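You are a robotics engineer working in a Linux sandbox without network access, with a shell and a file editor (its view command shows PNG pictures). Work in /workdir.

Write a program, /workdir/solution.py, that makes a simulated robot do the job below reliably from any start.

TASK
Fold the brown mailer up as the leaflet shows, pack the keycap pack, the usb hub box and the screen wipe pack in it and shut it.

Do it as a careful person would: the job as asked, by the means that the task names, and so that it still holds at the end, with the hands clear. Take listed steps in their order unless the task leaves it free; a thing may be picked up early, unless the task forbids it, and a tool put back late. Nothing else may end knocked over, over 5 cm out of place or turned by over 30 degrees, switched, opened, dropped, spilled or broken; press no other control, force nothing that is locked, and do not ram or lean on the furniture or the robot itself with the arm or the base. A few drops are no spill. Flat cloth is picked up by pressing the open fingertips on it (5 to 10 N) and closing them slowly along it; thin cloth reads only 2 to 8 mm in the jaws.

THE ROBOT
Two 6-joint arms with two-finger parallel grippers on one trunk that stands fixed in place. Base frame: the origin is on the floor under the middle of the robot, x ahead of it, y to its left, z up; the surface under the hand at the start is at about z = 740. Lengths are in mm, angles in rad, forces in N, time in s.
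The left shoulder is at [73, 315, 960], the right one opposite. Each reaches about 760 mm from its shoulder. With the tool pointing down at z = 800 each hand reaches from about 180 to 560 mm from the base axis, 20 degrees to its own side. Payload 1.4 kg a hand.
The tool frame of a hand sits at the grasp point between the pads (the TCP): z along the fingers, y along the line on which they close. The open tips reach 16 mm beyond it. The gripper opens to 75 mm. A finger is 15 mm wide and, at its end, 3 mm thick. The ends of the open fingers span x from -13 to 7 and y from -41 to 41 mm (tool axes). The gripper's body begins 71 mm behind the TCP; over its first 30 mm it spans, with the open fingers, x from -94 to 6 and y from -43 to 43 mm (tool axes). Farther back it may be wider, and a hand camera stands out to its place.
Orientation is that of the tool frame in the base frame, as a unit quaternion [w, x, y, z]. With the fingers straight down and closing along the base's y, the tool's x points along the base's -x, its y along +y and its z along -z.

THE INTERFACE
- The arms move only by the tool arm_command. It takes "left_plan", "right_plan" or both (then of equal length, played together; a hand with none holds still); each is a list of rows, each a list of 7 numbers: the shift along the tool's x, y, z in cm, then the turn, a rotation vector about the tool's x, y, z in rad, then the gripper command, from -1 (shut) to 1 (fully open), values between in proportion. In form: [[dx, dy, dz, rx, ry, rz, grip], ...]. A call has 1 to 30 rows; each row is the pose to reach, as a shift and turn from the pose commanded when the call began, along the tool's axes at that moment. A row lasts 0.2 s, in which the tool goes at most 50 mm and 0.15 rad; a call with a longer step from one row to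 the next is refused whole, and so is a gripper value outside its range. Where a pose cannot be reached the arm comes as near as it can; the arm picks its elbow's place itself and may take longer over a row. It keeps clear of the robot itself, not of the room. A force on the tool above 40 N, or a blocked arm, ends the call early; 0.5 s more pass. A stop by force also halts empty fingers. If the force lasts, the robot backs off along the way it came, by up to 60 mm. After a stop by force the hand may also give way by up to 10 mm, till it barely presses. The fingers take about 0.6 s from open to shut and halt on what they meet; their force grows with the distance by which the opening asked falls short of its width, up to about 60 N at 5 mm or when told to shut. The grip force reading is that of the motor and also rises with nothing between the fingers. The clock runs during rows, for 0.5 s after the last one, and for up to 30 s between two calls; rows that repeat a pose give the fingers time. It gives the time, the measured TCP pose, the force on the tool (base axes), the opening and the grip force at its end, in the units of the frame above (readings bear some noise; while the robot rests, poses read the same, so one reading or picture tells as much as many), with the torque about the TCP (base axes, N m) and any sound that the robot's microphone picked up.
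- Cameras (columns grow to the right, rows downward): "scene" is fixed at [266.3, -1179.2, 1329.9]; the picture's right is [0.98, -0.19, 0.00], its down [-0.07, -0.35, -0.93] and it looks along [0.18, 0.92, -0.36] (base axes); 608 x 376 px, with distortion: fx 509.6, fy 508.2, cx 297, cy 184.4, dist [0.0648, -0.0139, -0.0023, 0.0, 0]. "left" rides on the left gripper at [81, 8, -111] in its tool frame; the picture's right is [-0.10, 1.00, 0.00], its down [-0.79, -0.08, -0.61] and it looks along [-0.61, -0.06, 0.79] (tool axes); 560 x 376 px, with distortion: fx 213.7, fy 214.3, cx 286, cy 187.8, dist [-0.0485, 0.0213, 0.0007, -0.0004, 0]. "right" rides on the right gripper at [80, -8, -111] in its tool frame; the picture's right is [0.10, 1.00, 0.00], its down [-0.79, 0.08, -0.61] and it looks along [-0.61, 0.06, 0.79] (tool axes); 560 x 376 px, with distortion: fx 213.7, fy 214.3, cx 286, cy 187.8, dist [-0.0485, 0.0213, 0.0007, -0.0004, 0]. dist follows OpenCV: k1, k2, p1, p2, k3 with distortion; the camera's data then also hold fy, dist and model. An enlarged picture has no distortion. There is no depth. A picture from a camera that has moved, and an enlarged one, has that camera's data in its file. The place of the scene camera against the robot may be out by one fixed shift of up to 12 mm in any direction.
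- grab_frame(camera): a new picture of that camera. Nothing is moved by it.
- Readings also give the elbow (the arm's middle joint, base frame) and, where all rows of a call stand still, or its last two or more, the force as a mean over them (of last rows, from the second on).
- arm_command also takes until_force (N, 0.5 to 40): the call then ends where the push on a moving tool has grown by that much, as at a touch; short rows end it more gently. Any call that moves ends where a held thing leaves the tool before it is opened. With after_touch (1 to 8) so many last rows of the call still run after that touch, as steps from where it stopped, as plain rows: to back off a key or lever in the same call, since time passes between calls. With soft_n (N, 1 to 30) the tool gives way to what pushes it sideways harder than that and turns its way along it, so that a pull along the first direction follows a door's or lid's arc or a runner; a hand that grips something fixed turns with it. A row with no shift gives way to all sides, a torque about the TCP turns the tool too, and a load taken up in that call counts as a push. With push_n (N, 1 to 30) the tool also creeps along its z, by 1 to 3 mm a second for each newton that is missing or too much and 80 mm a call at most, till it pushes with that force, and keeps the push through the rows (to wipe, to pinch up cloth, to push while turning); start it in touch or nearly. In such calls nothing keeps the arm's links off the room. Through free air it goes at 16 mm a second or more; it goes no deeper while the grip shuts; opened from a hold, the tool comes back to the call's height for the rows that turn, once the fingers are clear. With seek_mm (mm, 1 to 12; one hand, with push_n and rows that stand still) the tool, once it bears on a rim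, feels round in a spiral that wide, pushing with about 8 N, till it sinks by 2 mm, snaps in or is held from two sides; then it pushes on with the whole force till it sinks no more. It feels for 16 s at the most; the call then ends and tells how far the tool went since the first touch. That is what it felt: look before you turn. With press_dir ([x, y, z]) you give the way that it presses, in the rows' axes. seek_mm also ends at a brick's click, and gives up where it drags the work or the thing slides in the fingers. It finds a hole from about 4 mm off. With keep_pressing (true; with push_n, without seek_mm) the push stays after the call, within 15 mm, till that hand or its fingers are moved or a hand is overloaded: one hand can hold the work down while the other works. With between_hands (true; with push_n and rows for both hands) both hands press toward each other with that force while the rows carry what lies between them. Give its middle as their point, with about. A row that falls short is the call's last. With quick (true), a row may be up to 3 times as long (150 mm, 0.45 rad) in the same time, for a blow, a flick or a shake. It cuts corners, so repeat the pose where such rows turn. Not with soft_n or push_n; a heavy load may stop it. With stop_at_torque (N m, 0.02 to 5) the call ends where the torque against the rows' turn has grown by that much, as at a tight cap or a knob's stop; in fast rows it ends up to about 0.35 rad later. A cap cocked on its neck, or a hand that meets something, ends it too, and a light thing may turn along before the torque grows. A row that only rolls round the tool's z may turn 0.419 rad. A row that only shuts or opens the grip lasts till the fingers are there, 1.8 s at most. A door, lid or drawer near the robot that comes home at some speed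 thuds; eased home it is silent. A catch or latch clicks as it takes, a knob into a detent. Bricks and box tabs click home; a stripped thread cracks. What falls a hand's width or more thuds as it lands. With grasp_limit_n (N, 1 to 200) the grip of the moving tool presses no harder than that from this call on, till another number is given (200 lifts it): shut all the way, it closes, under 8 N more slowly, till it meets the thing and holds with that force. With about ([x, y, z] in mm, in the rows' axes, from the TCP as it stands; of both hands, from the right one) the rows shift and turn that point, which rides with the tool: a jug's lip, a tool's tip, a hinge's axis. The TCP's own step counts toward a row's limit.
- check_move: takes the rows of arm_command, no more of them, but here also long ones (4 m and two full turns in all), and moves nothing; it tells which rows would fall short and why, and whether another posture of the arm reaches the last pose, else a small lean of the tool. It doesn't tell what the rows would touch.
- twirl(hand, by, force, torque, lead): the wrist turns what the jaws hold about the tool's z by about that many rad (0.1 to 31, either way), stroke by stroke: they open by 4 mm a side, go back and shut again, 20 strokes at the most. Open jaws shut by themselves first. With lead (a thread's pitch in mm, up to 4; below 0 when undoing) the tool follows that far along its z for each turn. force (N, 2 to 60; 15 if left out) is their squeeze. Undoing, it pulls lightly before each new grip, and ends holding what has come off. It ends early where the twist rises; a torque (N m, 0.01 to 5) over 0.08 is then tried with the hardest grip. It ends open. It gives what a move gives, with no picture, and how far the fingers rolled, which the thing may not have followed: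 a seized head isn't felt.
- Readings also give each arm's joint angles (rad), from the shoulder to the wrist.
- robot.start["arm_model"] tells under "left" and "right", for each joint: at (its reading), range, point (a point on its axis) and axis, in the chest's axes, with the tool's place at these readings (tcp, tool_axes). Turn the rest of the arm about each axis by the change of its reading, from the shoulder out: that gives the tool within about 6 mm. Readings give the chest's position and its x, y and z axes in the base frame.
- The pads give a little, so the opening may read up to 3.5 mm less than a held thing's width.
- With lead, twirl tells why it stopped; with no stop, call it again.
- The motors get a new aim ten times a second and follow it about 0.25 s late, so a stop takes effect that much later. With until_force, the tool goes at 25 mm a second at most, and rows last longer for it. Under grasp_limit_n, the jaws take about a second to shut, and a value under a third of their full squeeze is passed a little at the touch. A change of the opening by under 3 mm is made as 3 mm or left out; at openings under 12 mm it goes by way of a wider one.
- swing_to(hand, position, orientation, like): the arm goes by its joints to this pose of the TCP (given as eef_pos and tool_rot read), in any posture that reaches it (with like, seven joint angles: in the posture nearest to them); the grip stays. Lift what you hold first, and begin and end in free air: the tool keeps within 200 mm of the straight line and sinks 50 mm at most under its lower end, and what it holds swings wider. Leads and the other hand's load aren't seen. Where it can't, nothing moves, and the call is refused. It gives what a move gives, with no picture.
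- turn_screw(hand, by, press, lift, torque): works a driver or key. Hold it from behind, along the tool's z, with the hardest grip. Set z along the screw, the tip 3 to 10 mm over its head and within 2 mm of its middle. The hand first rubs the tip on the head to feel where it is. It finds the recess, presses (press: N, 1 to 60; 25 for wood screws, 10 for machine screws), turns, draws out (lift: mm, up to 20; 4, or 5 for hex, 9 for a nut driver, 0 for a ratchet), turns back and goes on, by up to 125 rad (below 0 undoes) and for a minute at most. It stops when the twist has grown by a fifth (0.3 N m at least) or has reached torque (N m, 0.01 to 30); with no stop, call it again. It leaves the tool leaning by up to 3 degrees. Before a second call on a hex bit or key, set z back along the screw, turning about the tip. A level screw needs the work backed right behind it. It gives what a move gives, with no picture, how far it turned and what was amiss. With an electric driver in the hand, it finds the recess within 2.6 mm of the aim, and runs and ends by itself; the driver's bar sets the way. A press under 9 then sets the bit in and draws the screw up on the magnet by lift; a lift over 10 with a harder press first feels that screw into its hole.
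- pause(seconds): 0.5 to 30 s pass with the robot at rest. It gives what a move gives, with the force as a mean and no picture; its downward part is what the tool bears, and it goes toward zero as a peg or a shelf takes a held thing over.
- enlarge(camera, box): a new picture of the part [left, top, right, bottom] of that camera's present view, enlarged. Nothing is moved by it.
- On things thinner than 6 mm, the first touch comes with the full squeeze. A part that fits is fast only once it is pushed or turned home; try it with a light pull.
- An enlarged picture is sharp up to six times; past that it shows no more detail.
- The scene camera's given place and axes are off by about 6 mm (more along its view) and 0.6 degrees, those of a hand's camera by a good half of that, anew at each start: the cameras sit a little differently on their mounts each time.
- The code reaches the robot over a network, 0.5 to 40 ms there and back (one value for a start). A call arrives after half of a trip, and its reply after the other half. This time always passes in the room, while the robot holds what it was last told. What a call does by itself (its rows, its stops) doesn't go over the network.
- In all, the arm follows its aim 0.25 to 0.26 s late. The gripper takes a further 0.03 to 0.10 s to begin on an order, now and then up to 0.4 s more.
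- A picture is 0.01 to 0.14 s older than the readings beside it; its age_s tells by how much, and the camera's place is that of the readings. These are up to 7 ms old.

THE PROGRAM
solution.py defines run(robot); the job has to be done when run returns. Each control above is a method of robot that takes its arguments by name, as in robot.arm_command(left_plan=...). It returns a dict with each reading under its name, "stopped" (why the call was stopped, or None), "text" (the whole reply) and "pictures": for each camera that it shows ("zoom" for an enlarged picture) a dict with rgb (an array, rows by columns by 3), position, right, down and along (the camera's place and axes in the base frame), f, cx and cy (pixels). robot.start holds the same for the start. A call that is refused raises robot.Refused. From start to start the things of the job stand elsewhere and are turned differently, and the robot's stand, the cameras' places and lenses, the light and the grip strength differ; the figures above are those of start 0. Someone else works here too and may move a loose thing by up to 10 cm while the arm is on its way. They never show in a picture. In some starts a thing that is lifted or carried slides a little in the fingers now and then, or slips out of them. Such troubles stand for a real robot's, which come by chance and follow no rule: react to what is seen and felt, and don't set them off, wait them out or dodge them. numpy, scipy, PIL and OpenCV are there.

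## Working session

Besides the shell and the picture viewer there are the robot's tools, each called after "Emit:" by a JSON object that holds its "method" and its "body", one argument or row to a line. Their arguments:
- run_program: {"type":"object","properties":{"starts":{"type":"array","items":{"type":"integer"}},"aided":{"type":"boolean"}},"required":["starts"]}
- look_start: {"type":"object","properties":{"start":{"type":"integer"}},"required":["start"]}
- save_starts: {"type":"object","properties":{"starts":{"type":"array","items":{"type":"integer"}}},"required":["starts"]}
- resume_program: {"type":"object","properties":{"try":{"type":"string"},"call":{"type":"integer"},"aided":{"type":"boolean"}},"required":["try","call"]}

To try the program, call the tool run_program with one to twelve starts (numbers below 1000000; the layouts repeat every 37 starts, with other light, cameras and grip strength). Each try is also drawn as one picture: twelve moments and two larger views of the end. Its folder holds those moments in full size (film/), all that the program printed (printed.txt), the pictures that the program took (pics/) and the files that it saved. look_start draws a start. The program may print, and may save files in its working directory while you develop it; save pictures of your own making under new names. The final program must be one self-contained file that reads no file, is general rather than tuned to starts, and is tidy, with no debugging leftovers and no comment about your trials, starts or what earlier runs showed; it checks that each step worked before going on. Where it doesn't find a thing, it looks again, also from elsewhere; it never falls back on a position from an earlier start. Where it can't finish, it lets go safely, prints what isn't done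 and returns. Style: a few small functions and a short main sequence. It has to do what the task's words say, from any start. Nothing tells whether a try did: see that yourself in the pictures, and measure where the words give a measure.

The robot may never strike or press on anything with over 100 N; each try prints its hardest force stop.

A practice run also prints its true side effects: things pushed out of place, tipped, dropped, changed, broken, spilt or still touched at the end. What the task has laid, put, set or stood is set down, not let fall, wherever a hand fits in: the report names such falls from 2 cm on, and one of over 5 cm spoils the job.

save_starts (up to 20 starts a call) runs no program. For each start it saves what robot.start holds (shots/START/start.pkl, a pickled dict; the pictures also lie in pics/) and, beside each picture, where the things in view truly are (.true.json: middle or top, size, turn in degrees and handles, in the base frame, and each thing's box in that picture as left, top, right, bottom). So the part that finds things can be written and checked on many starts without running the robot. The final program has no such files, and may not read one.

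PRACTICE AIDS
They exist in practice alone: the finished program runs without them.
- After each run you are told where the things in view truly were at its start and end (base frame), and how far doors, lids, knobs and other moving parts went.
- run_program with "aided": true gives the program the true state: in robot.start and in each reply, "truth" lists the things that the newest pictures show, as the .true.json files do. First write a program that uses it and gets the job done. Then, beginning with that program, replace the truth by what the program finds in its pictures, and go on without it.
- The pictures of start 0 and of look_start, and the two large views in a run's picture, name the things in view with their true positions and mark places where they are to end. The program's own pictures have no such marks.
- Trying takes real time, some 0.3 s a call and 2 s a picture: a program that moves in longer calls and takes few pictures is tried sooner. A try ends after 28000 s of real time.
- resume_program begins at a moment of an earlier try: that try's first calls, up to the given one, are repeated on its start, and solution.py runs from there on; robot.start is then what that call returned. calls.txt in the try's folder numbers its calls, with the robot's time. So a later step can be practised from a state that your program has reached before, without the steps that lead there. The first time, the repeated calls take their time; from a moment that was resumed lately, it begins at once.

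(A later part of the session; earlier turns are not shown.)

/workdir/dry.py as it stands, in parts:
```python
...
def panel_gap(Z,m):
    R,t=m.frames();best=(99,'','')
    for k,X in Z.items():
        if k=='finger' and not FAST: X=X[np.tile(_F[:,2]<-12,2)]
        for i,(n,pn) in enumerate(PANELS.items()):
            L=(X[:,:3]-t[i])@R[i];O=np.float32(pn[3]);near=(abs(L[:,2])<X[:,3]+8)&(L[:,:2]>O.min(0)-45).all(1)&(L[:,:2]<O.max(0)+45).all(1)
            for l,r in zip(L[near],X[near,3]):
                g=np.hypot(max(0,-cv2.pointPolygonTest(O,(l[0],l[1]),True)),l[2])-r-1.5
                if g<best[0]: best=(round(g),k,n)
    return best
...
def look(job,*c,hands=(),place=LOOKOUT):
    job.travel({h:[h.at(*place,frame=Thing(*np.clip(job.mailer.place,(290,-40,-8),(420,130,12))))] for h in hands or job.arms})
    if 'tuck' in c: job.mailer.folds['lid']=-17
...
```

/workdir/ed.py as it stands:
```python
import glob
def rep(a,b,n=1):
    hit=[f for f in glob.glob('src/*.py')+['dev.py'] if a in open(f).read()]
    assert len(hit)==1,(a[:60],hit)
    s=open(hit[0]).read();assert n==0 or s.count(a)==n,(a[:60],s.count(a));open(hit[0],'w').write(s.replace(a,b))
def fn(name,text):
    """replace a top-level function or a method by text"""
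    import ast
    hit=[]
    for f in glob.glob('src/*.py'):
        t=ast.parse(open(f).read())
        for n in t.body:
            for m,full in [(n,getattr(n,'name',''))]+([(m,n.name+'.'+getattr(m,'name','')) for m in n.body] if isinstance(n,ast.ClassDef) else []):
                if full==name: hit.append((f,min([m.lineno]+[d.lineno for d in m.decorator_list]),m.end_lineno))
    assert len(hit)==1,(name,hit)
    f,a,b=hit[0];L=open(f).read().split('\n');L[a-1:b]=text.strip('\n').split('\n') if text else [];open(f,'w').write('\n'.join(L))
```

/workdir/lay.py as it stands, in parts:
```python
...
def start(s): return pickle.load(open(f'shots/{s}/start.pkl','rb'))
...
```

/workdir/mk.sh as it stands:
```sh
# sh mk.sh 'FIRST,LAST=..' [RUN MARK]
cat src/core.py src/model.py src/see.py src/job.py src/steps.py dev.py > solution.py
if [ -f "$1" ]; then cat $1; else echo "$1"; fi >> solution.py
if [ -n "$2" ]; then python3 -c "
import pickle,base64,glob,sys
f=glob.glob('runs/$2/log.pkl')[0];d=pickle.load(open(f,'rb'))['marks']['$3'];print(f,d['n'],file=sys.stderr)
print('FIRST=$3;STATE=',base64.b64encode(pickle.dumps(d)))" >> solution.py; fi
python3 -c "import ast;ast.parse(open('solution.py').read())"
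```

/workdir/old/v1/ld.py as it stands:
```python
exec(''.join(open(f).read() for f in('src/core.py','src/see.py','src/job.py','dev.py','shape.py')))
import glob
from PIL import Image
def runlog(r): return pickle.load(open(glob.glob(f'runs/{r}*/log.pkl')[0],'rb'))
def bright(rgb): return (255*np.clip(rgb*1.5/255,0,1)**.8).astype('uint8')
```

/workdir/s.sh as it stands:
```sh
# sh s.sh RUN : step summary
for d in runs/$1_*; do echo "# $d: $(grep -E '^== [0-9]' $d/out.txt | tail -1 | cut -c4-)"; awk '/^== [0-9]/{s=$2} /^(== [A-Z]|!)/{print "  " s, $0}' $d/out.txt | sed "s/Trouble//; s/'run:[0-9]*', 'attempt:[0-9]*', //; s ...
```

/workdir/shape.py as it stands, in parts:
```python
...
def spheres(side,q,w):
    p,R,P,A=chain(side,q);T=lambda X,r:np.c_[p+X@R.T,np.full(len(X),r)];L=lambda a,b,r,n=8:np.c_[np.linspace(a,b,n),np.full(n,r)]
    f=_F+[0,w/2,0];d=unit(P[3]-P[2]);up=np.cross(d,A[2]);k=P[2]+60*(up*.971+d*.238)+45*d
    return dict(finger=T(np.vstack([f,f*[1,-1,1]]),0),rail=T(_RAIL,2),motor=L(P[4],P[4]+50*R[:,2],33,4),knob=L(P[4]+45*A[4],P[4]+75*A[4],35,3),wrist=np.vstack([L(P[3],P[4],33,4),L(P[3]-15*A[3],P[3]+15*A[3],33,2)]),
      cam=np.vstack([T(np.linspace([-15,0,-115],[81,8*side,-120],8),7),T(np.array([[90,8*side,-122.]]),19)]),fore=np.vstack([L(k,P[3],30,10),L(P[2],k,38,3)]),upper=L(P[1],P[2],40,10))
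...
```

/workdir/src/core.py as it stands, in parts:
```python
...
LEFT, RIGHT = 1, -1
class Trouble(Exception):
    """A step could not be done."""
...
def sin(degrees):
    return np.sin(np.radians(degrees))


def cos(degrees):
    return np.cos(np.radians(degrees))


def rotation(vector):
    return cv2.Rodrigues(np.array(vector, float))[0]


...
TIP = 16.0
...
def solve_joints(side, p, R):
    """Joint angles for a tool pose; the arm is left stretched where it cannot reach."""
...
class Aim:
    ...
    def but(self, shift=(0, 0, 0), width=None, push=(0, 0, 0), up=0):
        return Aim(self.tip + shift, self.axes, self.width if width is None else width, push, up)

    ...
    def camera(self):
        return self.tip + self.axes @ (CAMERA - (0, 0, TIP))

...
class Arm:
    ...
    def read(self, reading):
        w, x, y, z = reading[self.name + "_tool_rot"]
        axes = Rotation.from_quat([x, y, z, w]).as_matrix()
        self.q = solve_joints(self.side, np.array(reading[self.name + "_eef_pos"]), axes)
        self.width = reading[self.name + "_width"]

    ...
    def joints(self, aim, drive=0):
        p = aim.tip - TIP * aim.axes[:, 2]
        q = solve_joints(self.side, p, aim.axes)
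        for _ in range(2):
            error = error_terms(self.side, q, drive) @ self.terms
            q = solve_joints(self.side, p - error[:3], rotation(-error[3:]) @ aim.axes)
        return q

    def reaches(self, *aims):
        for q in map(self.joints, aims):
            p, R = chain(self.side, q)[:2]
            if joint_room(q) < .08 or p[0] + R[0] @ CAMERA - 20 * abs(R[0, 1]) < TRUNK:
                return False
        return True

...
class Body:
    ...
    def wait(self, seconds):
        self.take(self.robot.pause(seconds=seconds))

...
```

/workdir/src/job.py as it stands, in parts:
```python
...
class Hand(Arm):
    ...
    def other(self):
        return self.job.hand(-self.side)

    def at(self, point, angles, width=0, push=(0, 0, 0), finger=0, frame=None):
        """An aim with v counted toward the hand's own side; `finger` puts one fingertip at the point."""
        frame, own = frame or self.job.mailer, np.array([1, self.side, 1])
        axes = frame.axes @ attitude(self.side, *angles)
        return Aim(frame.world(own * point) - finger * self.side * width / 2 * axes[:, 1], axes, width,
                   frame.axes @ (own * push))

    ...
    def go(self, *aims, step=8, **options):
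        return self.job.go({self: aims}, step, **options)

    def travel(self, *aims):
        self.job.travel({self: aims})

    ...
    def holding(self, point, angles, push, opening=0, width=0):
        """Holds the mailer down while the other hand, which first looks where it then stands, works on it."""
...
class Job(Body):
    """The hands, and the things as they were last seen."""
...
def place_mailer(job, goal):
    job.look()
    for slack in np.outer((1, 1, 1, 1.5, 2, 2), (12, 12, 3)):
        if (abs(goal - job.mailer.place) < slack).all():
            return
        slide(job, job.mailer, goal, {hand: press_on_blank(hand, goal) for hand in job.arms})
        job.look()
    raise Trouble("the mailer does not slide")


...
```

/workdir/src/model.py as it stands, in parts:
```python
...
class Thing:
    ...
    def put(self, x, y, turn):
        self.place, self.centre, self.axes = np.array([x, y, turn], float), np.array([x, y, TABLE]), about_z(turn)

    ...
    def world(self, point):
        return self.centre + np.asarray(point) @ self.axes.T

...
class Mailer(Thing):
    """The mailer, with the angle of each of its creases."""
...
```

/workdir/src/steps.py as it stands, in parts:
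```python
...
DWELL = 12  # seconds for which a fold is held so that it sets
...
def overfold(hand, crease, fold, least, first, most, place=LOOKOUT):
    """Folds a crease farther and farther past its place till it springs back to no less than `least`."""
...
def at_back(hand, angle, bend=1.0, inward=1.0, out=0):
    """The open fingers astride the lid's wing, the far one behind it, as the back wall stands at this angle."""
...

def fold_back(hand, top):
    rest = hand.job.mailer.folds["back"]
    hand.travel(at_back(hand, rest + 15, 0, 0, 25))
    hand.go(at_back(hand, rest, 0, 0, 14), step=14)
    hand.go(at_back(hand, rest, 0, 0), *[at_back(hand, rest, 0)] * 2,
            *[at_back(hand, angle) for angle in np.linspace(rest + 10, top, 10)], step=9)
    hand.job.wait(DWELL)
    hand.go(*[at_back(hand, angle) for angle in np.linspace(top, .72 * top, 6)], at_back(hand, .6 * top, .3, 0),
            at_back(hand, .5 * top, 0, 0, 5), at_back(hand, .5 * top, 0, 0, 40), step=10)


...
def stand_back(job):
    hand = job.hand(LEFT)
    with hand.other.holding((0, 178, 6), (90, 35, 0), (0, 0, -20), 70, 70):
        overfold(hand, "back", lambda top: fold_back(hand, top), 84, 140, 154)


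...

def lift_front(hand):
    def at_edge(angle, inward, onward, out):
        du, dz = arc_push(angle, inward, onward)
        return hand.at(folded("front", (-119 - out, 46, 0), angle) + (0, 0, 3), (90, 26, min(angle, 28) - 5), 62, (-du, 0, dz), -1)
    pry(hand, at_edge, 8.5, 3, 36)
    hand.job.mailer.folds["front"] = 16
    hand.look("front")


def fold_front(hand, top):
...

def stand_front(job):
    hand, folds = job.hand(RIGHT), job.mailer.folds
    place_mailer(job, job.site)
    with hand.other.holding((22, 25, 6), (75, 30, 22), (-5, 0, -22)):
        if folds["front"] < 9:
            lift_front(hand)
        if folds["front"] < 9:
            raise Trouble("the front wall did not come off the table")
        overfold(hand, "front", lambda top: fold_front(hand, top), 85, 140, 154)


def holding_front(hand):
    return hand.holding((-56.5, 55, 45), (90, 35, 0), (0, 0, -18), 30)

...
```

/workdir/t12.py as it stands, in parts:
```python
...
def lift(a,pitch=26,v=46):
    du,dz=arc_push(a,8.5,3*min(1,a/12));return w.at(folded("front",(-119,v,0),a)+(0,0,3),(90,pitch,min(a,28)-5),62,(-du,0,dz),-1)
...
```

```bash
cd /workdir && sh s.sh 065
cat > /tmp/e.py <<'E'
from ed import *
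fn('lift_front','''
def tip_up(hand):
    """Tips the whole blank up by its lid while the front wall is held flat, which bends that wall's crease."""
    def at_lid(rise, bend=1, out=0):
        aim = at_back(hand, mailer.folds["back"] + rise + 14 * bend - 4, bend, .35 * bend, out)
        return aim.but(mailer.axes @ (113 * (cos(rise) - 1), 0, 113 * sin(rise)), push=aim.push)
    mailer = hand.job.mailer
    hand.travel(at_lid(0, 0, 30).but((0, 0, 40)))
    hand.go(at_lid(0, 0, 25), at_lid(0, 0), *[at_lid(rise) for rise in range(0, 56, 5)], step=9)
    hand.job.wait(8)
    hand.go(at_lid(45), at_lid(35, .5), at_lid(25, 0), at_lid(20, 0), at_lid(20, 0, 45), step=9)
    mailer.folds["front"] = 20
''')
fn('stand_front','''
def stand_front(job):
    hand, folds = job.hand(RIGHT), job.mailer.folds
    place_mailer(job, job.site)
    if folds["front"] < 12:
        with hand.holding((-76, 30, 6), (80, 28, 12), (0, 0, -18)):
            tip_up(hand.other)
        hand.look("front")
    if folds["front"] < 12:
        raise Trouble("the front wall did not come off the table")
    with hand.other.holding((22, 25, 6), (75, 30, 22), (-5, 0, -22)):
        overfold(hand, "front", lambda top: fold_front(hand, top), 79, 141, 144)
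''')
rep('84, 140, 154)','78, 142, 145)')
rep("""    hand.travel(at_back(hand, rest + 15, 0, 0, 25))
    hand.go(at_back(hand, rest, 0, 0, 14), step=14)
    hand.go(at_back(hand, rest, 0, 0), *[at_back(hand, rest, 0)] * 2,""","""    hand.travel(at_back(hand, .88 * rest, 0, 0, 30).but((0, 0, 40 * cos(rest))))
    hand.go(at_back(hand, .88 * rest, 0, 0, 20), at_back(hand, .88 * rest, 0, 0), *[at_back(hand, rest, 0)] * 2,""")
rep("(12, 12, 3)","(14, 14, 5)")
E
python3 /tmp/e.py 2>&1 | tail -3 || true; PYTHONPATH=. python3 /tmp/e.py; python3 dry.py '[14,0]' 4 6
```

```text
# runs/065_start0: 5 stand the front wall up call 99 t=178
 4   5 RETRY (the front wall did not come off the table) [stand_front:980]
 1   5 FAIL (the front wall did not come off the table) [stand_front:980]
# runs/065_start14: 6 stand the back wall up call 229 t=449
 2   5 RETRY (the front wall did not come off the table) [stand_front:980]
 1   6 RETRY (the mailer does not look as expected) [stand_back:940, overfold:859, look:593, look:674]
 3   6 RETRY (the mailer does not look as expected) [look:674]
 1   6 FAIL (the mailer does not look as expected) [look:674]
# runs/065_start22: 6 stand the back wall up call 240 t=478
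 1   5 RETRY (the front wall did not come off the table) [stand_front:980]
 1   6 RETRY (the mailer does not look as expected) [stand_back:940, overfold:859, look:593, look:674]
 3   6 RETRY (the mailer does not look as expected) [look:674]
 1   6 FAIL (the mailer does not look as expected) [look:674]
# runs/065_start3: 7 fold the ears in call 319 t=664
 3   5 RETRY (the front wall did not come off the table) [stand_front:980]
 1   6 RETRY (the back crease stays at 62 degrees) [stand_back:940, overfold:864]
 2   7 RETRY (the mailer moved) [fold_ears:1002, __enter__:141, holding:624]
 1   7 ! 355 right hand out of reach, : row 6 (row 6: the arm would meet the robots body; short by 47.0 mm and 0.157 rad)
 1   7 RETRY (a move fell short) [fold_ears:1002, __enter__:141, holding:621]
 1   7 ! 368 right hand out of reach, : row 5 (row 5: the arm would meet the robots body; short by 11.0 mm and 0.035 rad)
 1   7 RETRY (a move fell short) [fold_ears:1002, __enter__:141, holding:621]
 1   7 FAIL (a move fell short) [fold_ears:1002, __enter__:141, holding:621, go:584, fine:1308, go:250, play:283]
start 14
start 0Traceback (most recent call last):
  File "/tmp/e.py", line 2, in <module>
    fn('lift_front','''
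    ~~^^^^^^^^^^^^^^^^^
    def tip_up(hand):
    ^^^^^^^^^^^^^^^^^
    ...<9 lines>...
        mailer.folds["front"] = 20
        ^^^^^^^^^^^^^^^^^^^^^^^^^^
    ''')
    ^^^^
  File "/workdir/ed.py", line 15, in fn
    assert len(hit)==1,(name,hit)
           ^^^^^^^^^^^
AssertionError: ('lift_front', [])
```

```bash
cd /workdir && grep -c "tip_up\|14, 14, 5\|78, 142" src/*.py; sh mk.sh "LAST=8;FINE=('tip_up',)" 065_start0 5
```

```text
src/core.py:0
src/job.py:1
src/model.py:0
src/see.py:0
src/steps.py:3runs/065_start0/log.pkl 99
```

Emit:
{"method": "resume_program", "body": {
  "try": "065_start0",
  "call": 99,
  "aided": true
}}

```text
start 0: the program ran to its end; ended at 468 s after 190 calls; force stops 0; side effects: none; picture: runs/066_start0/film.png
truly, at the start (base frame, mm): brown mailer middle [417.0, 91.0, 741.0], turned -55.0 degrees; keycap pack middle [545.0, 467.0, 749.0], turned 97.0 degrees; brown mailer inside top [420.0, 93.0, 743.0], turned -55.0 degrees; usb hub box middle [441.0, 410.0, 749.0], turned 167.0 degrees; screen wipe pack middle [451.0, -262.0, 748.0], turned -85.0 degrees; brown mailer front wall middle [345.0, 40.0, 741.0], turned to 0.0 degrees (shut 90.0, open 0.0); brown mailer right front ear middle [412.0, -53.0, 741.0], turned to -0.0 degrees (shut 90.0, open 0.0); brown mailer left front ear middle [279.0, 135.0, 741.0], turned to -0.0 degrees (shut 90.0, open 0.0); brown mailer right outer wall middle [489.0, -11.0, 741.0], turned to -0.0 degrees (shut 90.0, open 0.0); brown mailer left outer wall middle [344.0, 193.0, 741.0], turned to -0.0 degrees (shut 90.0, open 0.0); brown mailer right wall top middle [509.0, -40.0, 741.0], turned to 0.0 degrees (shut 90.0, open 0.0); brown mailer left wall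 top middle [324.0, 221.0, 741.0], turned to 0.0 degrees (shut 90.0, open 0.0); brown mailer right inner wall middle [529.0, -68.0, 741.0], turned to 0.0 degrees (shut 90.0, open 0.0); brown mailer back wall middle [489.0, 142.0, 741.0], turned to -0.0 degrees (shut 90.0, open 0.0); brown mailer left inner wall middle [304.0, 249.0, 741.0], turned to 0.0 degrees (shut 90.0, open 0.0); brown mailer right back ear middle [554.0, 47.0, 741.0], turned to 0.0 degrees (shut 90.0, open 0.0)
truly, at the end (base frame, mm): brown mailer middle [379.0, 4.0, 742.0], turned -87.0 degrees; keycap pack middle [545.0, 467.0, 749.0], turned 97.0 degrees; brown mailer inside top [383.0, 4.0, 743.0], turned -87.0 degrees; usb hub box middle [441.0, 410.0, 749.0], turned 167.0 degrees; screen wipe pack middle [468.0, -297.0, 748.0], turned 10.0 degrees; brown mailer left lid wing middle [533.0, 118.0, 798.0], turned to 1.3 degrees (shut 90.0, open 0.0); brown mailer right wall top middle [388.0, -156.0, 742.0], turned to 0.1 degrees (shut 90.0, open 0.0); brown mailer right inner wall middle [390.0, -190.0, 743.0], turned to -0.0 degrees (shut 90.0, open 0.0); brown mailer right outer wall middle [386.0, -121.0, 742.0], turned to 0.6 degrees (shut 90.0, open 0.0); brown mailer right front ear middle [299.0, -116.0, 742.0], turned to 0.0 degrees (shut 90.0, open 0.0); brown mailer tuck flap middle [612.0, 17.0, 836.0], turned to -0.0 degrees (shut 90.0, open 0.0); brown mailer left back ear middle [455.0, 123.0, 756.0], turned to -0.0 degrees (shut 90.0, open 0.0); brown mailer lid middle [539.0, 13.0, 797.0], turned to -0.7 degrees (shut 90.0, open 0.0); brown mailer right back ear middle [468.0, -106.0, 756.0], turned to -0.0 degrees (shut 90.0, open 0.0); brown mailer right lid wing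 middle [545.0, -92.0, 797.0], turned to 0.0 degrees (shut 90.0, open 0.0); brown mailer back wall middle [463.0, 9.0, 757.0], turned to 28.5 degrees (shut 90.0, open 0.0)
truly, parts that move: brown mailer front wall turns from 90 (shut) to 0 (open) degrees: 0 at the start, 0 to 6.4 on the way, -0 at the end; brown mailer right front ear turns from 90 (shut) to 0 (open) degrees: -0 at the start, -0 to -0 on the way, 0 at the end; brown mailer left front ear turns from 90 (shut) to 0 (open) degrees: -0 at the start, -0 to -0 on the way, 0 at the end; brown mailer right outer wall turns from 90 (shut) to 0 (open) degrees: -0 at the start, -0 to 1.2 on the way, 0.6 at the end; brown mailer left outer wall turns from 90 (shut) to 0 (open) degrees: -0 at the start, -0 to 0.7 on the way, 0.5 at the end; brown mailer right wall top turns from 90 (shut) to 0 (open) degrees: 0 at the start, 0 to 0.1 on the way, 0.1 at the end; brown mailer left wall top turns from 90 (shut) to 0 (open) degrees: 0 at the start, 0 to 0.1 on the way, 0 at the end; brown mailer right inner wall turns from 90 (shut) to 0 (open) degrees: 0 at the start, 0 to 0 on the way, -0 at the end
```

```bash
cd /workdir && head -48 runs/066_start0/out.txt | cut -c1-150; sh s.sh 066
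```

```text
== 5 stand the front wall up call 99 t=178
 look 0 #104 [359 88 22] a=0.97 err[-0.2 -0.3 -0.5] B=35(34) Lid=-1(1)
   slide #106 L[-25 127 25]e[-5 2 -1]w0 R[-22 -126 25]e[-2 -1 -1]w0 M[0 0 1] B=34 scr[-55 -395 8]-12/0 key[299 286 9]75/0 usb[181 272 9]-35/0
   slide #107 L[-20 124 14]e[0 -1 0]w0 R[-22 -126 13]e[-2 -1 -1]w0
   slide #108 L[2 28 5]e[3 0 -1]w0 R[-105 -199 6]e[1 0 0]w0 M[6 -87 -18] B=31
   slide #109 L[3 26 47]e[5 -2 1]w0 R[-102 -198 48]e[4 1 2]w0
 look 0 #114 [365 1 3] a=0.97 err[-0.3 0.5 -0.7] B=31(31)
   holding #116 L[-31 150 200]e[-3 0 0]w0 R[-78 -32 31]e[-2 -2 0]w0 M[0 0 1]
   holding #117 R[-76 -31 13]e[0 -1 -1]w0
   holding #118 R[-74 -32 5]e[2 -2 -1]w0f23
 look l #121 [364 0 3] a=0.94 err[-0.7 -0.6 -0.4] B=33(31) Lid=-3(1)
   tip_up #122 L[191 95 114]e[-2 -1 -1]w69 R[-74 -30 5]e[2 -2 -1]w0 M[1 1 0]
   . #123 L[186 94 71]e[-2 0 -1]w69
   . #124 L[168 86 61]e[2 1 1]w69
   . #125 L[136 86 98]e[1 0 0]w69 M[1 1 0]/1 B=47 lw=2 Lid=2
   . #126 L[119 88 113]e[-5 0 -3]w69 M[1 1 0]/2 B=52 F=2 lw=3 Lid=3
   . #127 L[104 89 128]e[-8 0 -4]w69 M[0 1 0]/5 B=55 F=5
   . #128 L[90 92 142]e[-7 1 -6]w69 M[0 1 0]/6 B=58 F=6 Lid=4
   . #129 L[75 93 159]e[-8 1 -4]w69 M[1 1 0] B=28 F=0 lw=1
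   . #130 L[57 95 171]e[-9 1 -5]w69
   . #131 L[39 95 182]e[-9 0 -5]w69
   . #132 L[21 97 193]e[-9 0 -5]w69
   . #133 L[1 98 203]e[-8 0 -4]w69
   . #134 L[-18 101 211]e[-6 1 -4]w69
   . #135 L[-40 102 217]e[-7 1 -4]w69
   tip_up #136 L[-62 106 222]e[-7 3 -4]w69
   wait #137 L[-63 106 222]e[-7 3 -4]w69
   . #138 L[-23 101 207]e[-11 1 -8]w69
   . #139 L[47 92 188]e[-7 -3 -5]w69
   . #140 L[109 89 152]e[-2 -1 -3]w69 Lid=-1
   . #141 L[124 88 136]e[-2 0 -2]w69
   tip_up #142 L[156 105 171]e[0 0 -1]w69
   holding #143 L[153 105 170]e[-2 0 -2]w69 R[-74 -25 58]e[1 3 2]w0
 look r #146 [364 0 3] a=0.97 err[-0.8 -0.8 -0.2] F=0(0) B=30(28) Lid=-3(-1)
== RETRY Trouble('the front wall did not come off the table') ['stand_front:984']
   let_go #149 L[132 136 230]e[-1 0 -2]w75 R[-31 -151 201]e[0 0 0]w0
 look 0 #155 [364 1 3] a=0.98 err[-1.1 0.5 -0.7] B=29(28)
 look 0 #160 [364 2 2] a=0.98 err[-1.1 1.3 -0.8]
   holding #162 L[-32 150 198]e[-2 1 -2]w0 R[-79 -30 31]e[-3 0 0]w0 M[1 -1 1]
   holding #163 R[-77 -29 14]e[-1 1 0]w0
   holding #164 R[-76 -32 5]e[0 -2 -1]w0f24
 look l #167 [365 2 3] a=0.95 err[ 0.2 1.1 -0.5] B=30(28)
   tip_up #168 L[196 97 103]e[-2 2 -2]w68 R[-78 -31 5]e[-1 -2 -1]w0 M[0 -1 0]
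   . #169 L[191 94 61]e[-2 0 -3]w68 R[-78 -31 5]e[0 -2 -1]w0 B=27
   . #170 L[172 87 52]e[2 3 -1]w68 B=26
   . #171 L[142 87 92]e[0 2 0]w68 B=44 lw=2 Lid=1
   . #172 L[125 89 107]e[-6 2 -3]w68 M[0 -1 0]/1 B=51 F=1 lw=3 Lid=2
   . #173 L[111 89 122]e[-8 1 -6]w68 M[-1 -1 0]/4 B=53 F=4 Lid=3
# runs/066_start0: 5 stand the front wall up call 99 t=178
 4   5 RETRY (the front wall did not come off the table) [stand_front:984]
 1   5 FAIL (the front wall did not come off the table) [stand_front:984]
```

```bash
cd /workdir
cat > e.py <<'E'
from ed import *
fn('tip_up','''
def tip_up(hand):
    """Lifts the blank by its upright lid while the front wall is held flat, which bends that wall's crease."""
    def on_wing(rise, pull=0.0):
        return hand.at((113 * cos(rise) - 54, 92, 120 + 113 * sin(rise)), (90, 45, 0), 0, (0, 0, pull))
    push_back(hand, 80)
    hand.go(*[on_wing(9)] * 4, *[on_wing(rise, 3) for rise in range(12, 57, 4)], step=9)
    hand.job.wait(8)
    hand.go(on_wing(45, 2), on_wing(35, 1), on_wing(25))
    hand.go(*[at_back(hand, angle, bend, 0, out).but(hand.job.mailer.axes @ (-8, 0, 38))
              for angle, bend, out in ((80, .5, 0), (65, 0, 0), (60, 0, 5), (60, 0, 45))])
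    hand.job.mailer.folds.update(front=20, back=42)
''')
fn('fold_back','''
def push_back(hand, top):
    """Takes the lid's wing between the open fingers and pushes the back wall up to this angle."""
    rest = hand.job.mailer.folds["back"]
    hand.travel(at_back(hand, .88 * rest, 0, 0, 30).but((0, 0, 40 * cos(rest))))
    hand.go(at_back(hand, .88 * rest, 0, 0, 20), at_back(hand, .88 * rest, 0, 0), *[at_back(hand, rest, 0)] * 2,
            *[at_back(hand, angle) for angle in np.linspace(rest + 10, top, 10)], step=9)


def fold_back(hand, top):
    push_back(hand, top)
    hand.job.wait(DWELL)
    hand.go(*[at_back(hand, angle) for angle in np.linspace(top, .72 * top, 6)], at_back(hand, .6 * top, .3, 0),
            at_back(hand, .5 * top, 0, 0, 5), at_back(hand, .5 * top, 0, 0, 40), step=10)
''')
rep("(-76, 30, 6), (80, 28, 12), (0, 0, -18)","(-71, 10, 6), (80, 28, 12), (0, 0, -22)")
rep('''        hand.look("front")
    if folds["front"] < 12:''','''        hand.look("front", "back")
    if folds["front"] < 12:''')
E
python3 e.py; python3 dry.py '[14,0]' 4 6;  sh mk.sh "LAST=8;FINE=('tip_up',);TRIES=1" 065_start0 5
```

```text
start 14
start 0runs/065_start0/log.pkl 99
```

Emit:
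{"method": "resume_program", "body": {
  "try": "065_start0",
  "call": 99,
  "aided": true
}}

```text
start 0: the program ran to its end; ended at 260 s after 54 calls; force stops 0; side effects: none; picture: runs/067_start0/film.png
truly, at the start (base frame, mm): brown mailer middle [417.0, 91.0, 741.0], turned -55.0 degrees; keycap pack middle [545.0, 467.0, 749.0], turned 97.0 degrees; brown mailer inside top [420.0, 93.0, 743.0], turned -55.0 degrees; usb hub box middle [441.0, 410.0, 749.0], turned 167.0 degrees; screen wipe pack middle [451.0, -262.0, 748.0], turned -85.0 degrees; brown mailer front wall middle [345.0, 40.0, 741.0], turned to 0.0 degrees (shut 90.0, open 0.0); brown mailer right front ear middle [412.0, -53.0, 741.0], turned to -0.0 degrees (shut 90.0, open 0.0); brown mailer left front ear middle [279.0, 135.0, 741.0], turned to -0.0 degrees (shut 90.0, open 0.0); brown mailer right outer wall middle [489.0, -11.0, 741.0], turned to -0.0 degrees (shut 90.0, open 0.0); brown mailer left outer wall middle [344.0, 193.0, 741.0], turned to -0.0 degrees (shut 90.0, open 0.0); brown mailer right wall top middle [509.0, -40.0, 741.0], turned to 0.0 degrees (shut 90.0, open 0.0); brown mailer left wall top middle [324.0, 221.0, 741.0], turned to 0.0 degrees (shut 90.0, open 0.0); brown mailer right inner wall middle [529.0, -68.0, 741.0], turned to 0.0 degrees (shut 90.0, open 0.0); brown mailer back wall middle [489.0, 142.0, 741.0], turned to -0.0 degrees (shut 90.0, open 0.0); brown mailer left inner wall middle [304.0, 249.0, 741.0], turned to 0.0 degrees (shut 90.0, open 0.0); brown mailer right back ear middle [554.0, 47.0, 741.0], turned to 0.0 degrees (shut 90.0, open 0.0)
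truly, at the end (base frame, mm): brown mailer middle [371.0, 9.0, 741.0], turned -83.0 degrees; keycap pack middle [545.0, 467.0, 749.0], turned 97.0 degrees; brown mailer inside top [375.0, 10.0, 743.0], turned -83.0 degrees; usb hub box middle [441.0, 410.0, 749.0], turned 167.0 degrees; screen wipe pack middle [468.0, -297.0, 748.0], turned 10.0 degrees; brown mailer left lid wing middle [510.0, 132.0, 810.0], turned to -0.8 degrees (shut 90.0, open 0.0); brown mailer tuck flap middle [586.0, 35.0, 861.0], turned to -1.3 degrees (shut 90.0, open 0.0); brown mailer lid middle [522.0, 27.0, 810.0], turned to 5.8 degrees (shut 90.0, open 0.0); brown mailer left back ear middle [438.0, 133.0, 758.0], turned to 0.5 degrees (shut 90.0, open 0.0); brown mailer right wall top middle [390.0, -149.0, 742.0], turned to 0.1 degrees (shut 90.0, open 0.0); brown mailer back wall middle [453.0, 19.0, 759.0], turned to 32.9 degrees (shut 90.0, open 0.0); brown mailer right front ear middle [299.0, -115.0, 748.0], turned to 0.9 degrees (shut 90.0, open 0.0); brown mailer right inner wall middle [394.0, -183.0, 742.0], turned to -0.0 degrees (shut 90.0, open 0.0); brown mailer right outer wall middle [386.0, -115.0, 742.0], turned to 0.3 degrees (shut 90.0, open 0.0); brown mailer right back ear middle [466.0, -95.0, 758.0], turned to 0.8 degrees (shut 90.0, open 0.0); brown mailer left outer wall middle [356.0, 133.0, 742.0], turned to 0.4 degrees (shut 90.0, open 0.0)
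truly, parts that move: brown mailer front wall turns from 90 (shut) to 0 (open) degrees: 0 at the start, 0 to 33.5 on the way, 12.3 at the end; brown mailer right front ear turns from 90 (shut) to 0 (open) degrees: -0 at the start, -0 to 1 on the way, 0.9 at the end; brown mailer left front ear turns from 90 (shut) to 0 (open) degrees: -0 at the start, -0 to -0 on the way, 0 at the end; brown mailer right outer wall turns from 90 (shut) to 0 (open) degrees: -0 at the start, -0 to 2.8 on the way, 0.3 at the end; brown mailer left outer wall turns from 90 (shut) to 0 (open) degrees: -0 at the start, -0 to 2.6 on the way, 0.4 at the end; brown mailer right wall top turns from 90 (shut) to 0 (open) degrees: 0 at the start, 0 to 0.1 on the way, 0.1 at the end; brown mailer left wall top turns from 90 (shut) to 0 (open) degrees: 0 at the start, 0 to 0.1 on the way, 0.1 at the end; brown mailer right inner wall turns from 90 (shut) to 0 (open) degrees: 0 at the start, 0 to 0 on the way, -0 at the end
```

```bash
cd /workdir && tail -n +11 runs/067_start0/out.txt | cut -c1-150
```

```text
 look l #121 [362 0 3] a=0.94 err[-0.2 -0.4 -0.4] B=33(31) Lid=-2(1)
   push_back #122 L[192 94 106]e[-2 -1 -1]w69 R[-71 -12 3]e[0 -3 -3]w0
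   push_back #124 L[42 97 131]e[-3 0 -2]w69 M[0 0 0]/2 B=81 F=2 lw=3 Lid=7
   . #125 L[68 97 134]e[10 5 -4]w2 R[-70 -12 3]e[0 -2 -3]w0 M[0 0 0]/1 B=76 F=1 lw=0 Lid=15
   . #126 L[67 97 135]e[9 5 -3]w2 B=77 Lid=14
   . #127
   . #128
   . #129 L[66 97 145]e[9 5 1]w2 M[0 0 0]/6 B=74 F=6 Lid=12
   . #130 L[63 98 152]e[9 6 1]w2 M[-1 0 0]/10 B=71 F=10 lo=2 Lid=11 ro=2
   . #131 L[60 97 158]e[8 5 0]w2 M[-1 0 0]/13 B=70 F=13 Lid=10
   . #132 L[57 97 166]e[8 5 0]w2 M[-2 0 0]/16 B=68 F=16 Lid=8
   . #133 L[54 97 172]e[8 5 -1]w2 M[-3 0 0]/19 B=65 F=19 Lid=7
   . #134 L[50 97 180]e[8 5 0]w2 R[-71 -12 3]e[0 -2 -3]w0 M[-5 0 1]/24 B=61 F=24
   . #135 L[50 97 182]e[12 5 -5]w2 M[-5 0 1]/25 B=60
! 136 the right forearm leant on something, up to 6 N
   . #136 L[49 97 186]e[16 5 -7]w2 R[-71 -11 3]e[0 -2 -3]w0 M[-6 0 1]/27 B=55 F=27 lw=1 Lid=9
! 137 the right forearm leant on something, up to 7 N
   . #137 L[45 99 190]e[18 7 -9]w2 R[-72 -11 3]e[-1 -2 -3]w0 M[-9 1 2]/29 B=52 F=29 lw=0 lo=1 Lid=11
! 138 the right forearm leant on something, up to 7 N
   . #138 L[42 101 193]e[20 9 -11]w2 R[-72 -10 3]e[-2 -1 -3]w0 M[-11 2 2]/31 B=49 F=31 Lid=12 ro=3
! 139 the right forearm leant on something, up to 8 N
   . #139 L[37 103 196]e[22 11 -13]w2 R[-73 -10 3]e[-3 0 -3]w0 M[-14 4 3]/33 B=46 F=33 lw=-1 Lid=13
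! 140 the right forearm leant on something, up to 9 N
   tip_up #140 L[32 105 199]e[23 13 -15]w2 R[-76 -9 2]e[-5 0 -4]w0 M[-17 6 5]/33 lw=-2
   wait #141 L[31 105 200]e[22 13 -14]w2 R[-76 -9 2]e[-6 0 -4]w0 M[-17 6 5]/34 B=45 F=34
! 142 the right forearm leant on something, up to 8 N
   . #142 L[36 106 197]e[10 14 -3]w2 R[-74 -9 2]e[-3 0 -4]w0 M[-15 5 4]/34 B=46 lo=2 Lid=12
   . #143 L[44 106 182]e[6 14 -3]w2 R[-73 -9 2]e[-3 0 -4]w0 M[-11 6 4]/25 B=56 F=25 Lid=9 ro=2
   tip_up #144 L[53 107 165]e[5 15 -3]w2 R[-73 -9 2]e[-2 0 -4]w0 M[-7 6 4]/16 B=64 F=16 Lid=10
   . #145 L[40 95 171]e[-4 -2 0]w70 R[-73 -8 2]e[-3 1 -4]w0 M[-8 6 4]/18 B=58 F=18 lw=-1
   . #146 L[85 94 157]e[-3 1 -2]w70 M[-7 6 4]/14 B=45 F=14 Lid=8 ro=3
   . #147 L[100 93 155]e[-3 0 -3]w70 M[-7 6 4]/13 B=41 F=13 lo=3
   tip_up #148 L[122 108 192]e[-1 0 0]w70 M[-6 6 4]/11 B=38 F=11 lo=2 Lid=7 ro=2
   holding #149 L[120 108 191]e[-3 0 -1]w70 R[-70 -3 58]e[1 7 2]w0 M[-5 6 4] B=33 F=12 lo=0 Lid=6 ro=0
 look r #152 [356 6 7] a=0.98 err[-0.5 0.5 -0.2] F=12(12) B=34(33) Lid=4(6)
== FAIL Trouble('the front wall did not come off the table') ['run:1345', 'stand_front:989']
```

```bash
cd /workdir && cat shape.py; cat t12.py
```

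```text
def _grid(lo,hi,d=12): return np.stack(np.meshgrid(*[np.linspace(a,b,int(abs(b-a)/d)+2) for a,b in zip(lo,hi)]),-1).reshape(-1,3)
_F=np.array([(x,y,z) for z in np.linspace(16,-62,14) for x in np.linspace(np.interp(-z,[-16,28,51,62],[-7,-45,-90,-90]),6,int(3+(16-z)/9)) for y in(0,np.interp(-z,[-16,10,51],[3,8,25])*(1 if x>-20 else .5))])
_RAIL=_grid((-92,-46,-88),(4,46,-68))
def spheres(side,q,w):
    p,R,P,A=chain(side,q);T=lambda X,r:np.c_[p+X@R.T,np.full(len(X),r)];L=lambda a,b,r,n=8:np.c_[np.linspace(a,b,n),np.full(n,r)]
    f=_F+[0,w/2,0];d=unit(P[3]-P[2]);up=np.cross(d,A[2]);k=P[2]+60*(up*.971+d*.238)+45*d
    return dict(finger=T(np.vstack([f,f*[1,-1,1]]),0),rail=T(_RAIL,2),motor=L(P[4],P[4]+50*R[:,2],33,4),knob=L(P[4]+45*A[4],P[4]+75*A[4],35,3),wrist=np.vstack([L(P[3],P[4],33,4),L(P[3]-15*A[3],P[3]+15*A[3],33,2)]),
      cam=np.vstack([T(np.linspace([-15,0,-115],[81,8*side,-120],8),7),T(np.array([[90,8*side,-122.]]),19)]),fore=np.vstack([L(k,P[3],30,10),L(P[2],k,38,3)]),upper=L(P[1],P[2],40,10))
def gap(A,B):
    from scipy.spatial.distance import cdist
    return min(((cdist(a[:,:3],b[:,:3])-a[:,3:]-b[:,3]).min(),i,j) for i,a in A.items() for j,b in B.items() if 'upper' not in(i,j))
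import sys,itertools;sys.argv=['','[]',0,0]
exec(open('dry.py').read())
st=pickle.load(open('shots/22/start.pkl','rb'));b=Job(types.SimpleNamespace(start=st));FAST=False;h=b.hand(1);w=b.hand(-1)
Z=lambda h,A:spheres(h.side,solve_joints(h.side,A.tip-TIP*A.axes[:,2],A.axes),A.width)
def C(h,A): h.wanted=h.joints(A);h.drive=np.zeros(6);return spheres(h.side,adv(h,A)[0],A.width)
b.mailer.put(362,0,0)
def lift(a,pitch=26,v=46):
    du,dz=arc_push(a,8.5,3*min(1,a/12));return w.at(folded("front",(-119,v,0),a)+(0,0,3),(90,pitch,min(a,28)-5),62,(-du,0,dz),-1)
W=[lift(0),lift(18,29),lift(36,36),at_front(w,100,0,3.5,0,12),at_front(w,140,0,5.6,0,12),at_front(w,152,0,7,0,12)]
ZW=[Z(w,a) for a in W];CW=[C(w,a) for a in W]
for P,att in itertools.product(((20,10,6),(25,25,6),(35,20,6),(25,40,6)),((90,35,14),(90,28,14),(90,28,24),(75,30,22))):
    A=h.at(P,att,0,(-5,0,-22));z,c=Z(h,A),C(h,A);b.mailer.folds.update(back=45,front=150)
    print(P,att,[round(gap(z,x)[0]) for x in ZW],[round(gap(c,x)[0]) for x in CW],panel_gap(z,b.mailer),round(joint_room(h.joints(A)),2))
```

```bash
cd /workdir && cat > t13.py <<'E'
import sys,itertools;sys.argv=['','[]',0,0]
exec(open('dry.py').read().replace("X[:,3]+8)","X[:,3]+60)").replace("O.min(0)-45","O.min(0)-95").replace("O.max(0)+45","O.max(0)+95"))
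st=pickle.load(open('shots/22/start.pkl','rb'));b=Job(types.SimpleNamespace(start=st));FAST=False;L=b.hand(1);R=b.hand(-1)
Z=lambda h,A:spheres(h.side,solve_joints(h.side,A.tip-TIP*A.axes[:,2],A.axes),A.width)
def C(h,A): h.wanted=h.joints(A);h.drive=np.zeros(6);return spheres(h.side,adv(h,A)[0],A.width)
def low(z): return round(min((X[:,2]-X[:,3]).min() for k,X in z.items() if k!='finger')-740)
def nof(z): return {k:v for k,v in z.items() if k!='finger'}
E
cat > t14.py <<'E'
exec(open('t13.py').read())
for pl in((362,0,0),(362,0,-5),(362,0,5)):
  b.mailer.put(*pl);print(pl)
  def tilted(th,sl):
    m=Mailer(*pl);H=m.world((-56.5,0,0));Rr=m.axes@rotation(np.radians([0,-th,0]));m.centre=H+Rr@[56.5,0,0];m.axes=Rr;m.folds.update(front=th,back=sl-th-8,lid=8);return m
  for P,att in itertools.product(((-71,10,6),(-71,25,6)),((80,28,12),(80,38,12),(70,38,18),(60,35,22),(80,30,25))):
    A=R.at(P,att,0,(0,0,-22));z=Z(R,A)
    print(P,att,[panel_gap(nof(z),tilted(th,sl)) for th,sl in((27,91),(48,80),(48,90))],low(z),R.reaches(A),round(A.camera()[0]),round(gap(z,Z(L,L.at((20,92,210),(90,45,0))))[0]))
E
python3 t14.py
```

```text
(362, 0, 0)
(-71, 10, 6) (80, 28, 12) [(3, 'knob', 'lid'), (1, 'knob', 'lid'), (-20, 'knob', 'lid')] 63 True 282 67
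(-71, 10, 6) (80, 38, 12) [(11, 'knob', 'lid'), (9, 'knob', 'lid'), (-12, 'knob', 'lid')] 38 True 275 103
(-71, 10, 6) (70, 38, 18) [(10, 'knob', 'lid'), (7, 'knob', 'lid'), (-13, 'knob', 'lid')] 35 True 253 113
(-71, 10, 6) (60, 35, 22) [(11, 'knob', 'lid'), (2, 'rail', 'back'), (-12, 'knob', 'lid')] 41 True 234 115
(-71, 10, 6) (80, 30, 25) [(-33, 'knob', 'lid'), (-34, 'knob', 'lid'), (-34, 'knob', 'lid')] 49 True 296 92
(-71, 25, 6) (80, 28, 12) [(1, 'knob', 'lid'), (-1, 'knob', 'lid'), (-21, 'knob', 'lid')] 63 True 282 83
(-71, 25, 6) (80, 38, 12) [(9, 'knob', 'lid'), (7, 'knob', 'lid'), (-14, 'knob', 'lid')] 38 True 275 119
(-71, 25, 6) (70, 38, 18) [(7, 'knob', 'lid'), (5, 'knob', 'lid'), (-15, 'knob', 'lid')] 35 True 253 129
(-71, 25, 6) (60, 35, 22) [(9, 'knob', ('wing', -1)), (2, 'rail', 'back'), (-14, 'knob', 'lid')] 41 True 234 131
(-71, 25, 6) (80, 30, 25) [(-32, 'knob', 'lid'), (-36, 'knob', 'lid'), (-33, 'knob', 'lid')] 49 True 296 108
(362, 0, -5)
(-71, 10, 6) (80, 28, 12) [(9, 'knob', 'lid'), (8, 'knob', 'lid'), (-14, 'knob', 'lid')] 63 True 269 63
(-71, 10, 6) (80, 38, 12) [(17, 'knob', 'lid'), (10, 'rail', 'base'), (-5, 'knob', 'lid')] 38 True 261 99
(-71, 10, 6) (70, 38, 18) [(16, 'knob', 'lid'), (10, 'rail', 'back'), (-6, 'knob', 'lid')] 35 True 239 109
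(-71, 10, 6) (60, 35, 22) [(17, 'knob', 'lid'), (2, 'rail', 'back'), (-5, 'knob', 'lid')] 41 True 222 111
(-71, 10, 6) (80, 30, 25) [(-34, 'knob', 'lid'), (-34, 'knob', 'lid'), (-35, 'knob', 'lid')] 49 True 283 84
(-71, 25, 6) (80, 28, 12) [(7, 'knob', 'lid'), (6, 'knob', 'lid'), (-15, 'knob', 'lid')] 63 True 268 79
(-71, 25, 6) (80, 38, 12) [(15, 'knob', 'lid'), (10, 'rail', 'base'), (-7, 'knob', 'lid')] 38 True 259 115
(-71, 25, 6) (70, 38, 18) [(14, 'knob', 'lid'), (10, 'rail', 'back'), (-8, 'knob', 'lid')] 35 True 238 125
(-71, 25, 6) (60, 35, 22) [(15, 'knob', 'lid'), (2, 'rail', 'back'), (-7, 'knob', 'lid')] 41 True 220 127
(-71, 25, 6) (80, 30, 25) [(-36, 'knob', 'lid'), (-32, 'knob', 'lid'), (-36, 'knob', 'lid')] 49 True 281 101
(362, 0, 5)
(-71, 10, 6) (80, 28, 12) [(-3, 'knob', 'lid'), (-5, 'knob', 'lid'), (-25, 'knob', 'lid')] 63 True 296 72
(-71, 10, 6) (80, 38, 12) [(5, 'knob', 'lid'), (2, 'knob', 'lid'), (-18, 'knob', 'lid')] 38 True 290 108
(-71, 10, 6) (70, 38, 18) [(3, 'knob', 'lid'), (0, 'knob', 'lid'), (-19, 'knob', 'lid')] 35 True 268 118
(-71, 10, 6) (60, 35, 22) [(5, 'knob', 'lid'), (2, 'knob', 'lid'), (-18, 'knob', 'lid')] 41 True 248 120
(-71, 10, 6) (80, 30, 25) [(-31, 'knob', 'lid'), (-34, 'knob', 'lid'), (-31, 'knob', 'lid')] 49 True 311 100
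(-71, 25, 6) (80, 28, 12) [(-5, 'knob', 'lid'), (-7, 'knob', 'lid'), (-27, 'knob', 'lid')] 63 True 297 89
(-71, 25, 6) (80, 38, 12) [(3, 'knob', 'lid'), (0, 'knob', 'lid'), (-20, 'knob', 'lid')] 38 True 291 125
(-71, 25, 6) (70, 38, 18) [(1, 'knob', 'lid'), (-2, 'knob', 'lid'), (-21, 'knob', ('wing', -1))] 35 True 269 135
(-71, 25, 6) (60, 35, 22) [(3, 'knob', ('wing', -1)), (0, 'knob', ('wing', -1)), (-20, 'knob', 'lid')] 41 True 250 137
(-71, 25, 6) (80, 30, 25) [(-32, 'knob', 'lid'), (-33, 'knob', 'lid'), (-31, 'knob', 'lid')] 49 True 312 116
```

```bash
cd /workdir && sed -i 's/((80,28,12),(80,38,12),(70,38,18),(60,35,22),(80,30,25))/((90,28,0),(90,28,-6),(90,28,-12),(80,32,-8))/; s/((-71,10,6),(-71,25,6))/((-71,15,6),)/' t14.py && python3 t14.py
```

```text
(362, 0, 0)
(-71, 15, 6) (90, 28, 0) [(36, 'knob', 'lid'), (24, 'rail', 'base'), (14, 'knob', 'lid')] 67 True 291 71
(-71, 15, 6) (90, 28, -6) [(58, 'rail', 'base'), (33, 'rail', 'base'), (33, 'rail', 'base')] 67 True 283 81
(-71, 15, 6) (90, 28, -12) [(99, '', ''), (42, 'rail', 'base'), (42, 'rail', 'base')] 65 True 274 94
(-71, 15, 6) (80, 32, -8) [(56, 'cam', ('front ear', -1)), (40, 'rail', 'base'), (40, 'rail', 'base')] 57 True 256 100
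(362, 0, -5)
(-71, 15, 6) (90, 28, 0) [(42, 'knob', 'lid'), (24, 'rail', 'base'), (20, 'knob', 'lid')] 67 True 277 70
(-71, 15, 6) (90, 28, -6) [(58, 'rail', 'base'), (33, 'rail', 'base'), (33, 'rail', 'base')] 67 True 269 81
(-71, 15, 6) (90, 28, -12) [(99, '', ''), (42, 'rail', 'base'), (42, 'rail', 'base')] 65 True 261 95
(-71, 15, 6) (80, 32, -8) [(56, 'cam', ('front ear', -1)), (40, 'rail', 'base'), (40, 'rail', 'base')] 57 True 242 100
(362, 0, 5)
(-71, 15, 6) (90, 28, 0) [(30, 'knob', 'lid'), (24, 'rail', 'base'), (8, 'knob', 'lid')] 67 True 305 74
(-71, 15, 6) (90, 28, -6) [(52, 'knob', 'lid'), (33, 'rail', 'base'), (30, 'knob', 'lid')] 67 True 297 82
(-71, 15, 6) (90, 28, -12) [(99, '', ''), (42, 'rail', 'base'), (42, 'rail', 'base')] 65 True 289 94
(-71, 15, 6) (80, 32, -8) [(56, 'cam', ('front ear', -1)), (40, 'rail', 'base'), (40, 'rail', 'base')] 57 True 270 100
```

```bash
cd /workdir
cat > e.py <<'E'
from ed import *
rep("(-71, 10, 6), (80, 28, 12), (0, 0, -22)","(-71, 15, 6), (90, 28, -12), (0, 0, -22)")
rep("113 * cos(rise) - 54, 92,","113 * cos(rise) - 48, 96,")
E
python3 e.py;  sh mk.sh "LAST=10;TRIES=1" 065_start0 5
```

```text
runs/065_start0/log.pkl 99
```

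Emit:
{"method": "resume_program", "body": {
  "try": "065_start0",
  "call": 99,
  "aided": true
}}

```text
start 0: the program ran to its end; ended at 411 s after 85 calls; force stops 0; side effects: parcel front is still touched; picture: runs/068_start0/film.png
truly, at the start (base frame, mm): brown mailer middle [417.0, 91.0, 741.0], turned -55.0 degrees; keycap pack middle [545.0, 467.0, 749.0], turned 97.0 degrees; brown mailer inside top [420.0, 93.0, 743.0], turned -55.0 degrees; usb hub box middle [441.0, 410.0, 749.0], turned 167.0 degrees; screen wipe pack middle [451.0, -262.0, 748.0], turned -85.0 degrees; brown mailer front wall middle [345.0, 40.0, 741.0], turned to 0.0 degrees (shut 90.0, open 0.0); brown mailer right front ear middle [412.0, -53.0, 741.0], turned to -0.0 degrees (shut 90.0, open 0.0); brown mailer left front ear middle [279.0, 135.0, 741.0], turned to -0.0 degrees (shut 90.0, open 0.0); brown mailer right outer wall middle [489.0, -11.0, 741.0], turned to -0.0 degrees (shut 90.0, open 0.0); brown mailer left outer wall middle [344.0, 193.0, 741.0], turned to -0.0 degrees (shut 90.0, open 0.0); brown mailer right wall top middle [509.0, -40.0, 741.0], turned to 0.0 degrees (shut 90.0, open 0.0); brown mailer left wall top middle [324.0, 221.0, 741.0], turned to 0.0 degrees (shut 90.0, open 0.0); brown mailer right inner wall middle [529.0, -68.0, 741.0], turned to 0.0 degrees (shut 90.0, open 0.0); brown mailer back wall middle [489.0, 142.0, 741.0], turned to -0.0 degrees (shut 90.0, open 0.0); brown mailer left inner wall middle [304.0, 249.0, 741.0], turned to 0.0 degrees (shut 90.0, open 0.0); brown mailer right back ear middle [554.0, 47.0, 741.0], turned to 0.0 degrees (shut 90.0, open 0.0)
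truly, at the end (base frame, mm): brown mailer middle [385.0, 0.0, 742.0], turned -87.0 degrees; keycap pack middle [545.0, 467.0, 749.0], turned 97.0 degrees; brown mailer inside top [389.0, 0.0, 743.0], turned -87.0 degrees; usb hub box middle [441.0, 410.0, 749.0], turned 167.0 degrees; screen wipe pack middle [468.0, -297.0, 748.0], turned 10.0 degrees; brown mailer right front ear middle [335.0, -118.0, 772.0], turned to -0.9 degrees (shut 90.0, open 0.0); brown mailer front wall middle [329.0, -3.0, 773.0], turned to 90.5 degrees (shut 90.0, open 0.0); brown mailer right outer wall middle [392.0, -125.0, 742.0], turned to 0.7 degrees (shut 90.0, open 0.0); brown mailer right wall top middle [393.0, -160.0, 742.0], turned to -0.3 degrees (shut 90.0, open 0.0); brown mailer right back ear middle [452.0, -112.0, 771.0], turned to -1.2 degrees (shut 90.0, open 0.0); brown mailer back wall middle [446.0, 3.0, 773.0], turned to 81.8 degrees (shut 90.0, open 0.0); brown mailer right lid wing middle [458.0, -102.0, 859.0], turned to -0.0 degrees (shut 90.0, open 0.0); brown mailer lid middle [453.0, 3.0, 859.0], turned to 6.0 degrees (shut 90.0, open 0.0); brown mailer left lid wing middle [448.0, 108.0, 859.0], turned to -1.4 degrees (shut 90.0, open 0.0); brown mailer left front ear middle [350.0, 88.0, 771.0], turned to 90.5 degrees (shut 90.0, open 0.0); brown mailer right inner wall middle [395.0, -194.0, 743.0], turned to 0.3 degrees (shut 90.0, open 0.0)
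truly, parts that move: brown mailer front wall turns from 90 (shut) to 0 (open) degrees: 0 at the start, 0 to 141.2 on the way, 90.5 at the end; brown mailer right front ear turns from 90 (shut) to 0 (open) degrees: -0 at the start, -13.1 to -0 on the way, -0.9 at the end; brown mailer left front ear turns from 90 (shut) to 0 (open) degrees: -0 at the start, -13.1 to 151.9 on the way, 90.5 at the end; brown mailer right outer wall turns from 90 (shut) to 0 (open) degrees: -0 at the start, -0.2 to 2.9 on the way, 0.7 at the end; brown mailer left outer wall turns from 90 (shut) to 0 (open) degrees: -0 at the start, -0 to 2.9 on the way, 0.1 at the end; brown mailer right wall top turns from 90 (shut) to 0 (open) degrees: 0 at the start, -0.3 to 0.1 on the way, -0.3 at the end; brown mailer left wall top turns from 90 (shut) to 0 (open) degrees: 0 at the start, 0 to 1.3 on the way, 1.3 at the end; brown mailer right inner wall turns from 90 (shut) to 0 (open) degrees: 0 at the start, 0 to 0.4 on the way, 0.3 at the end
```

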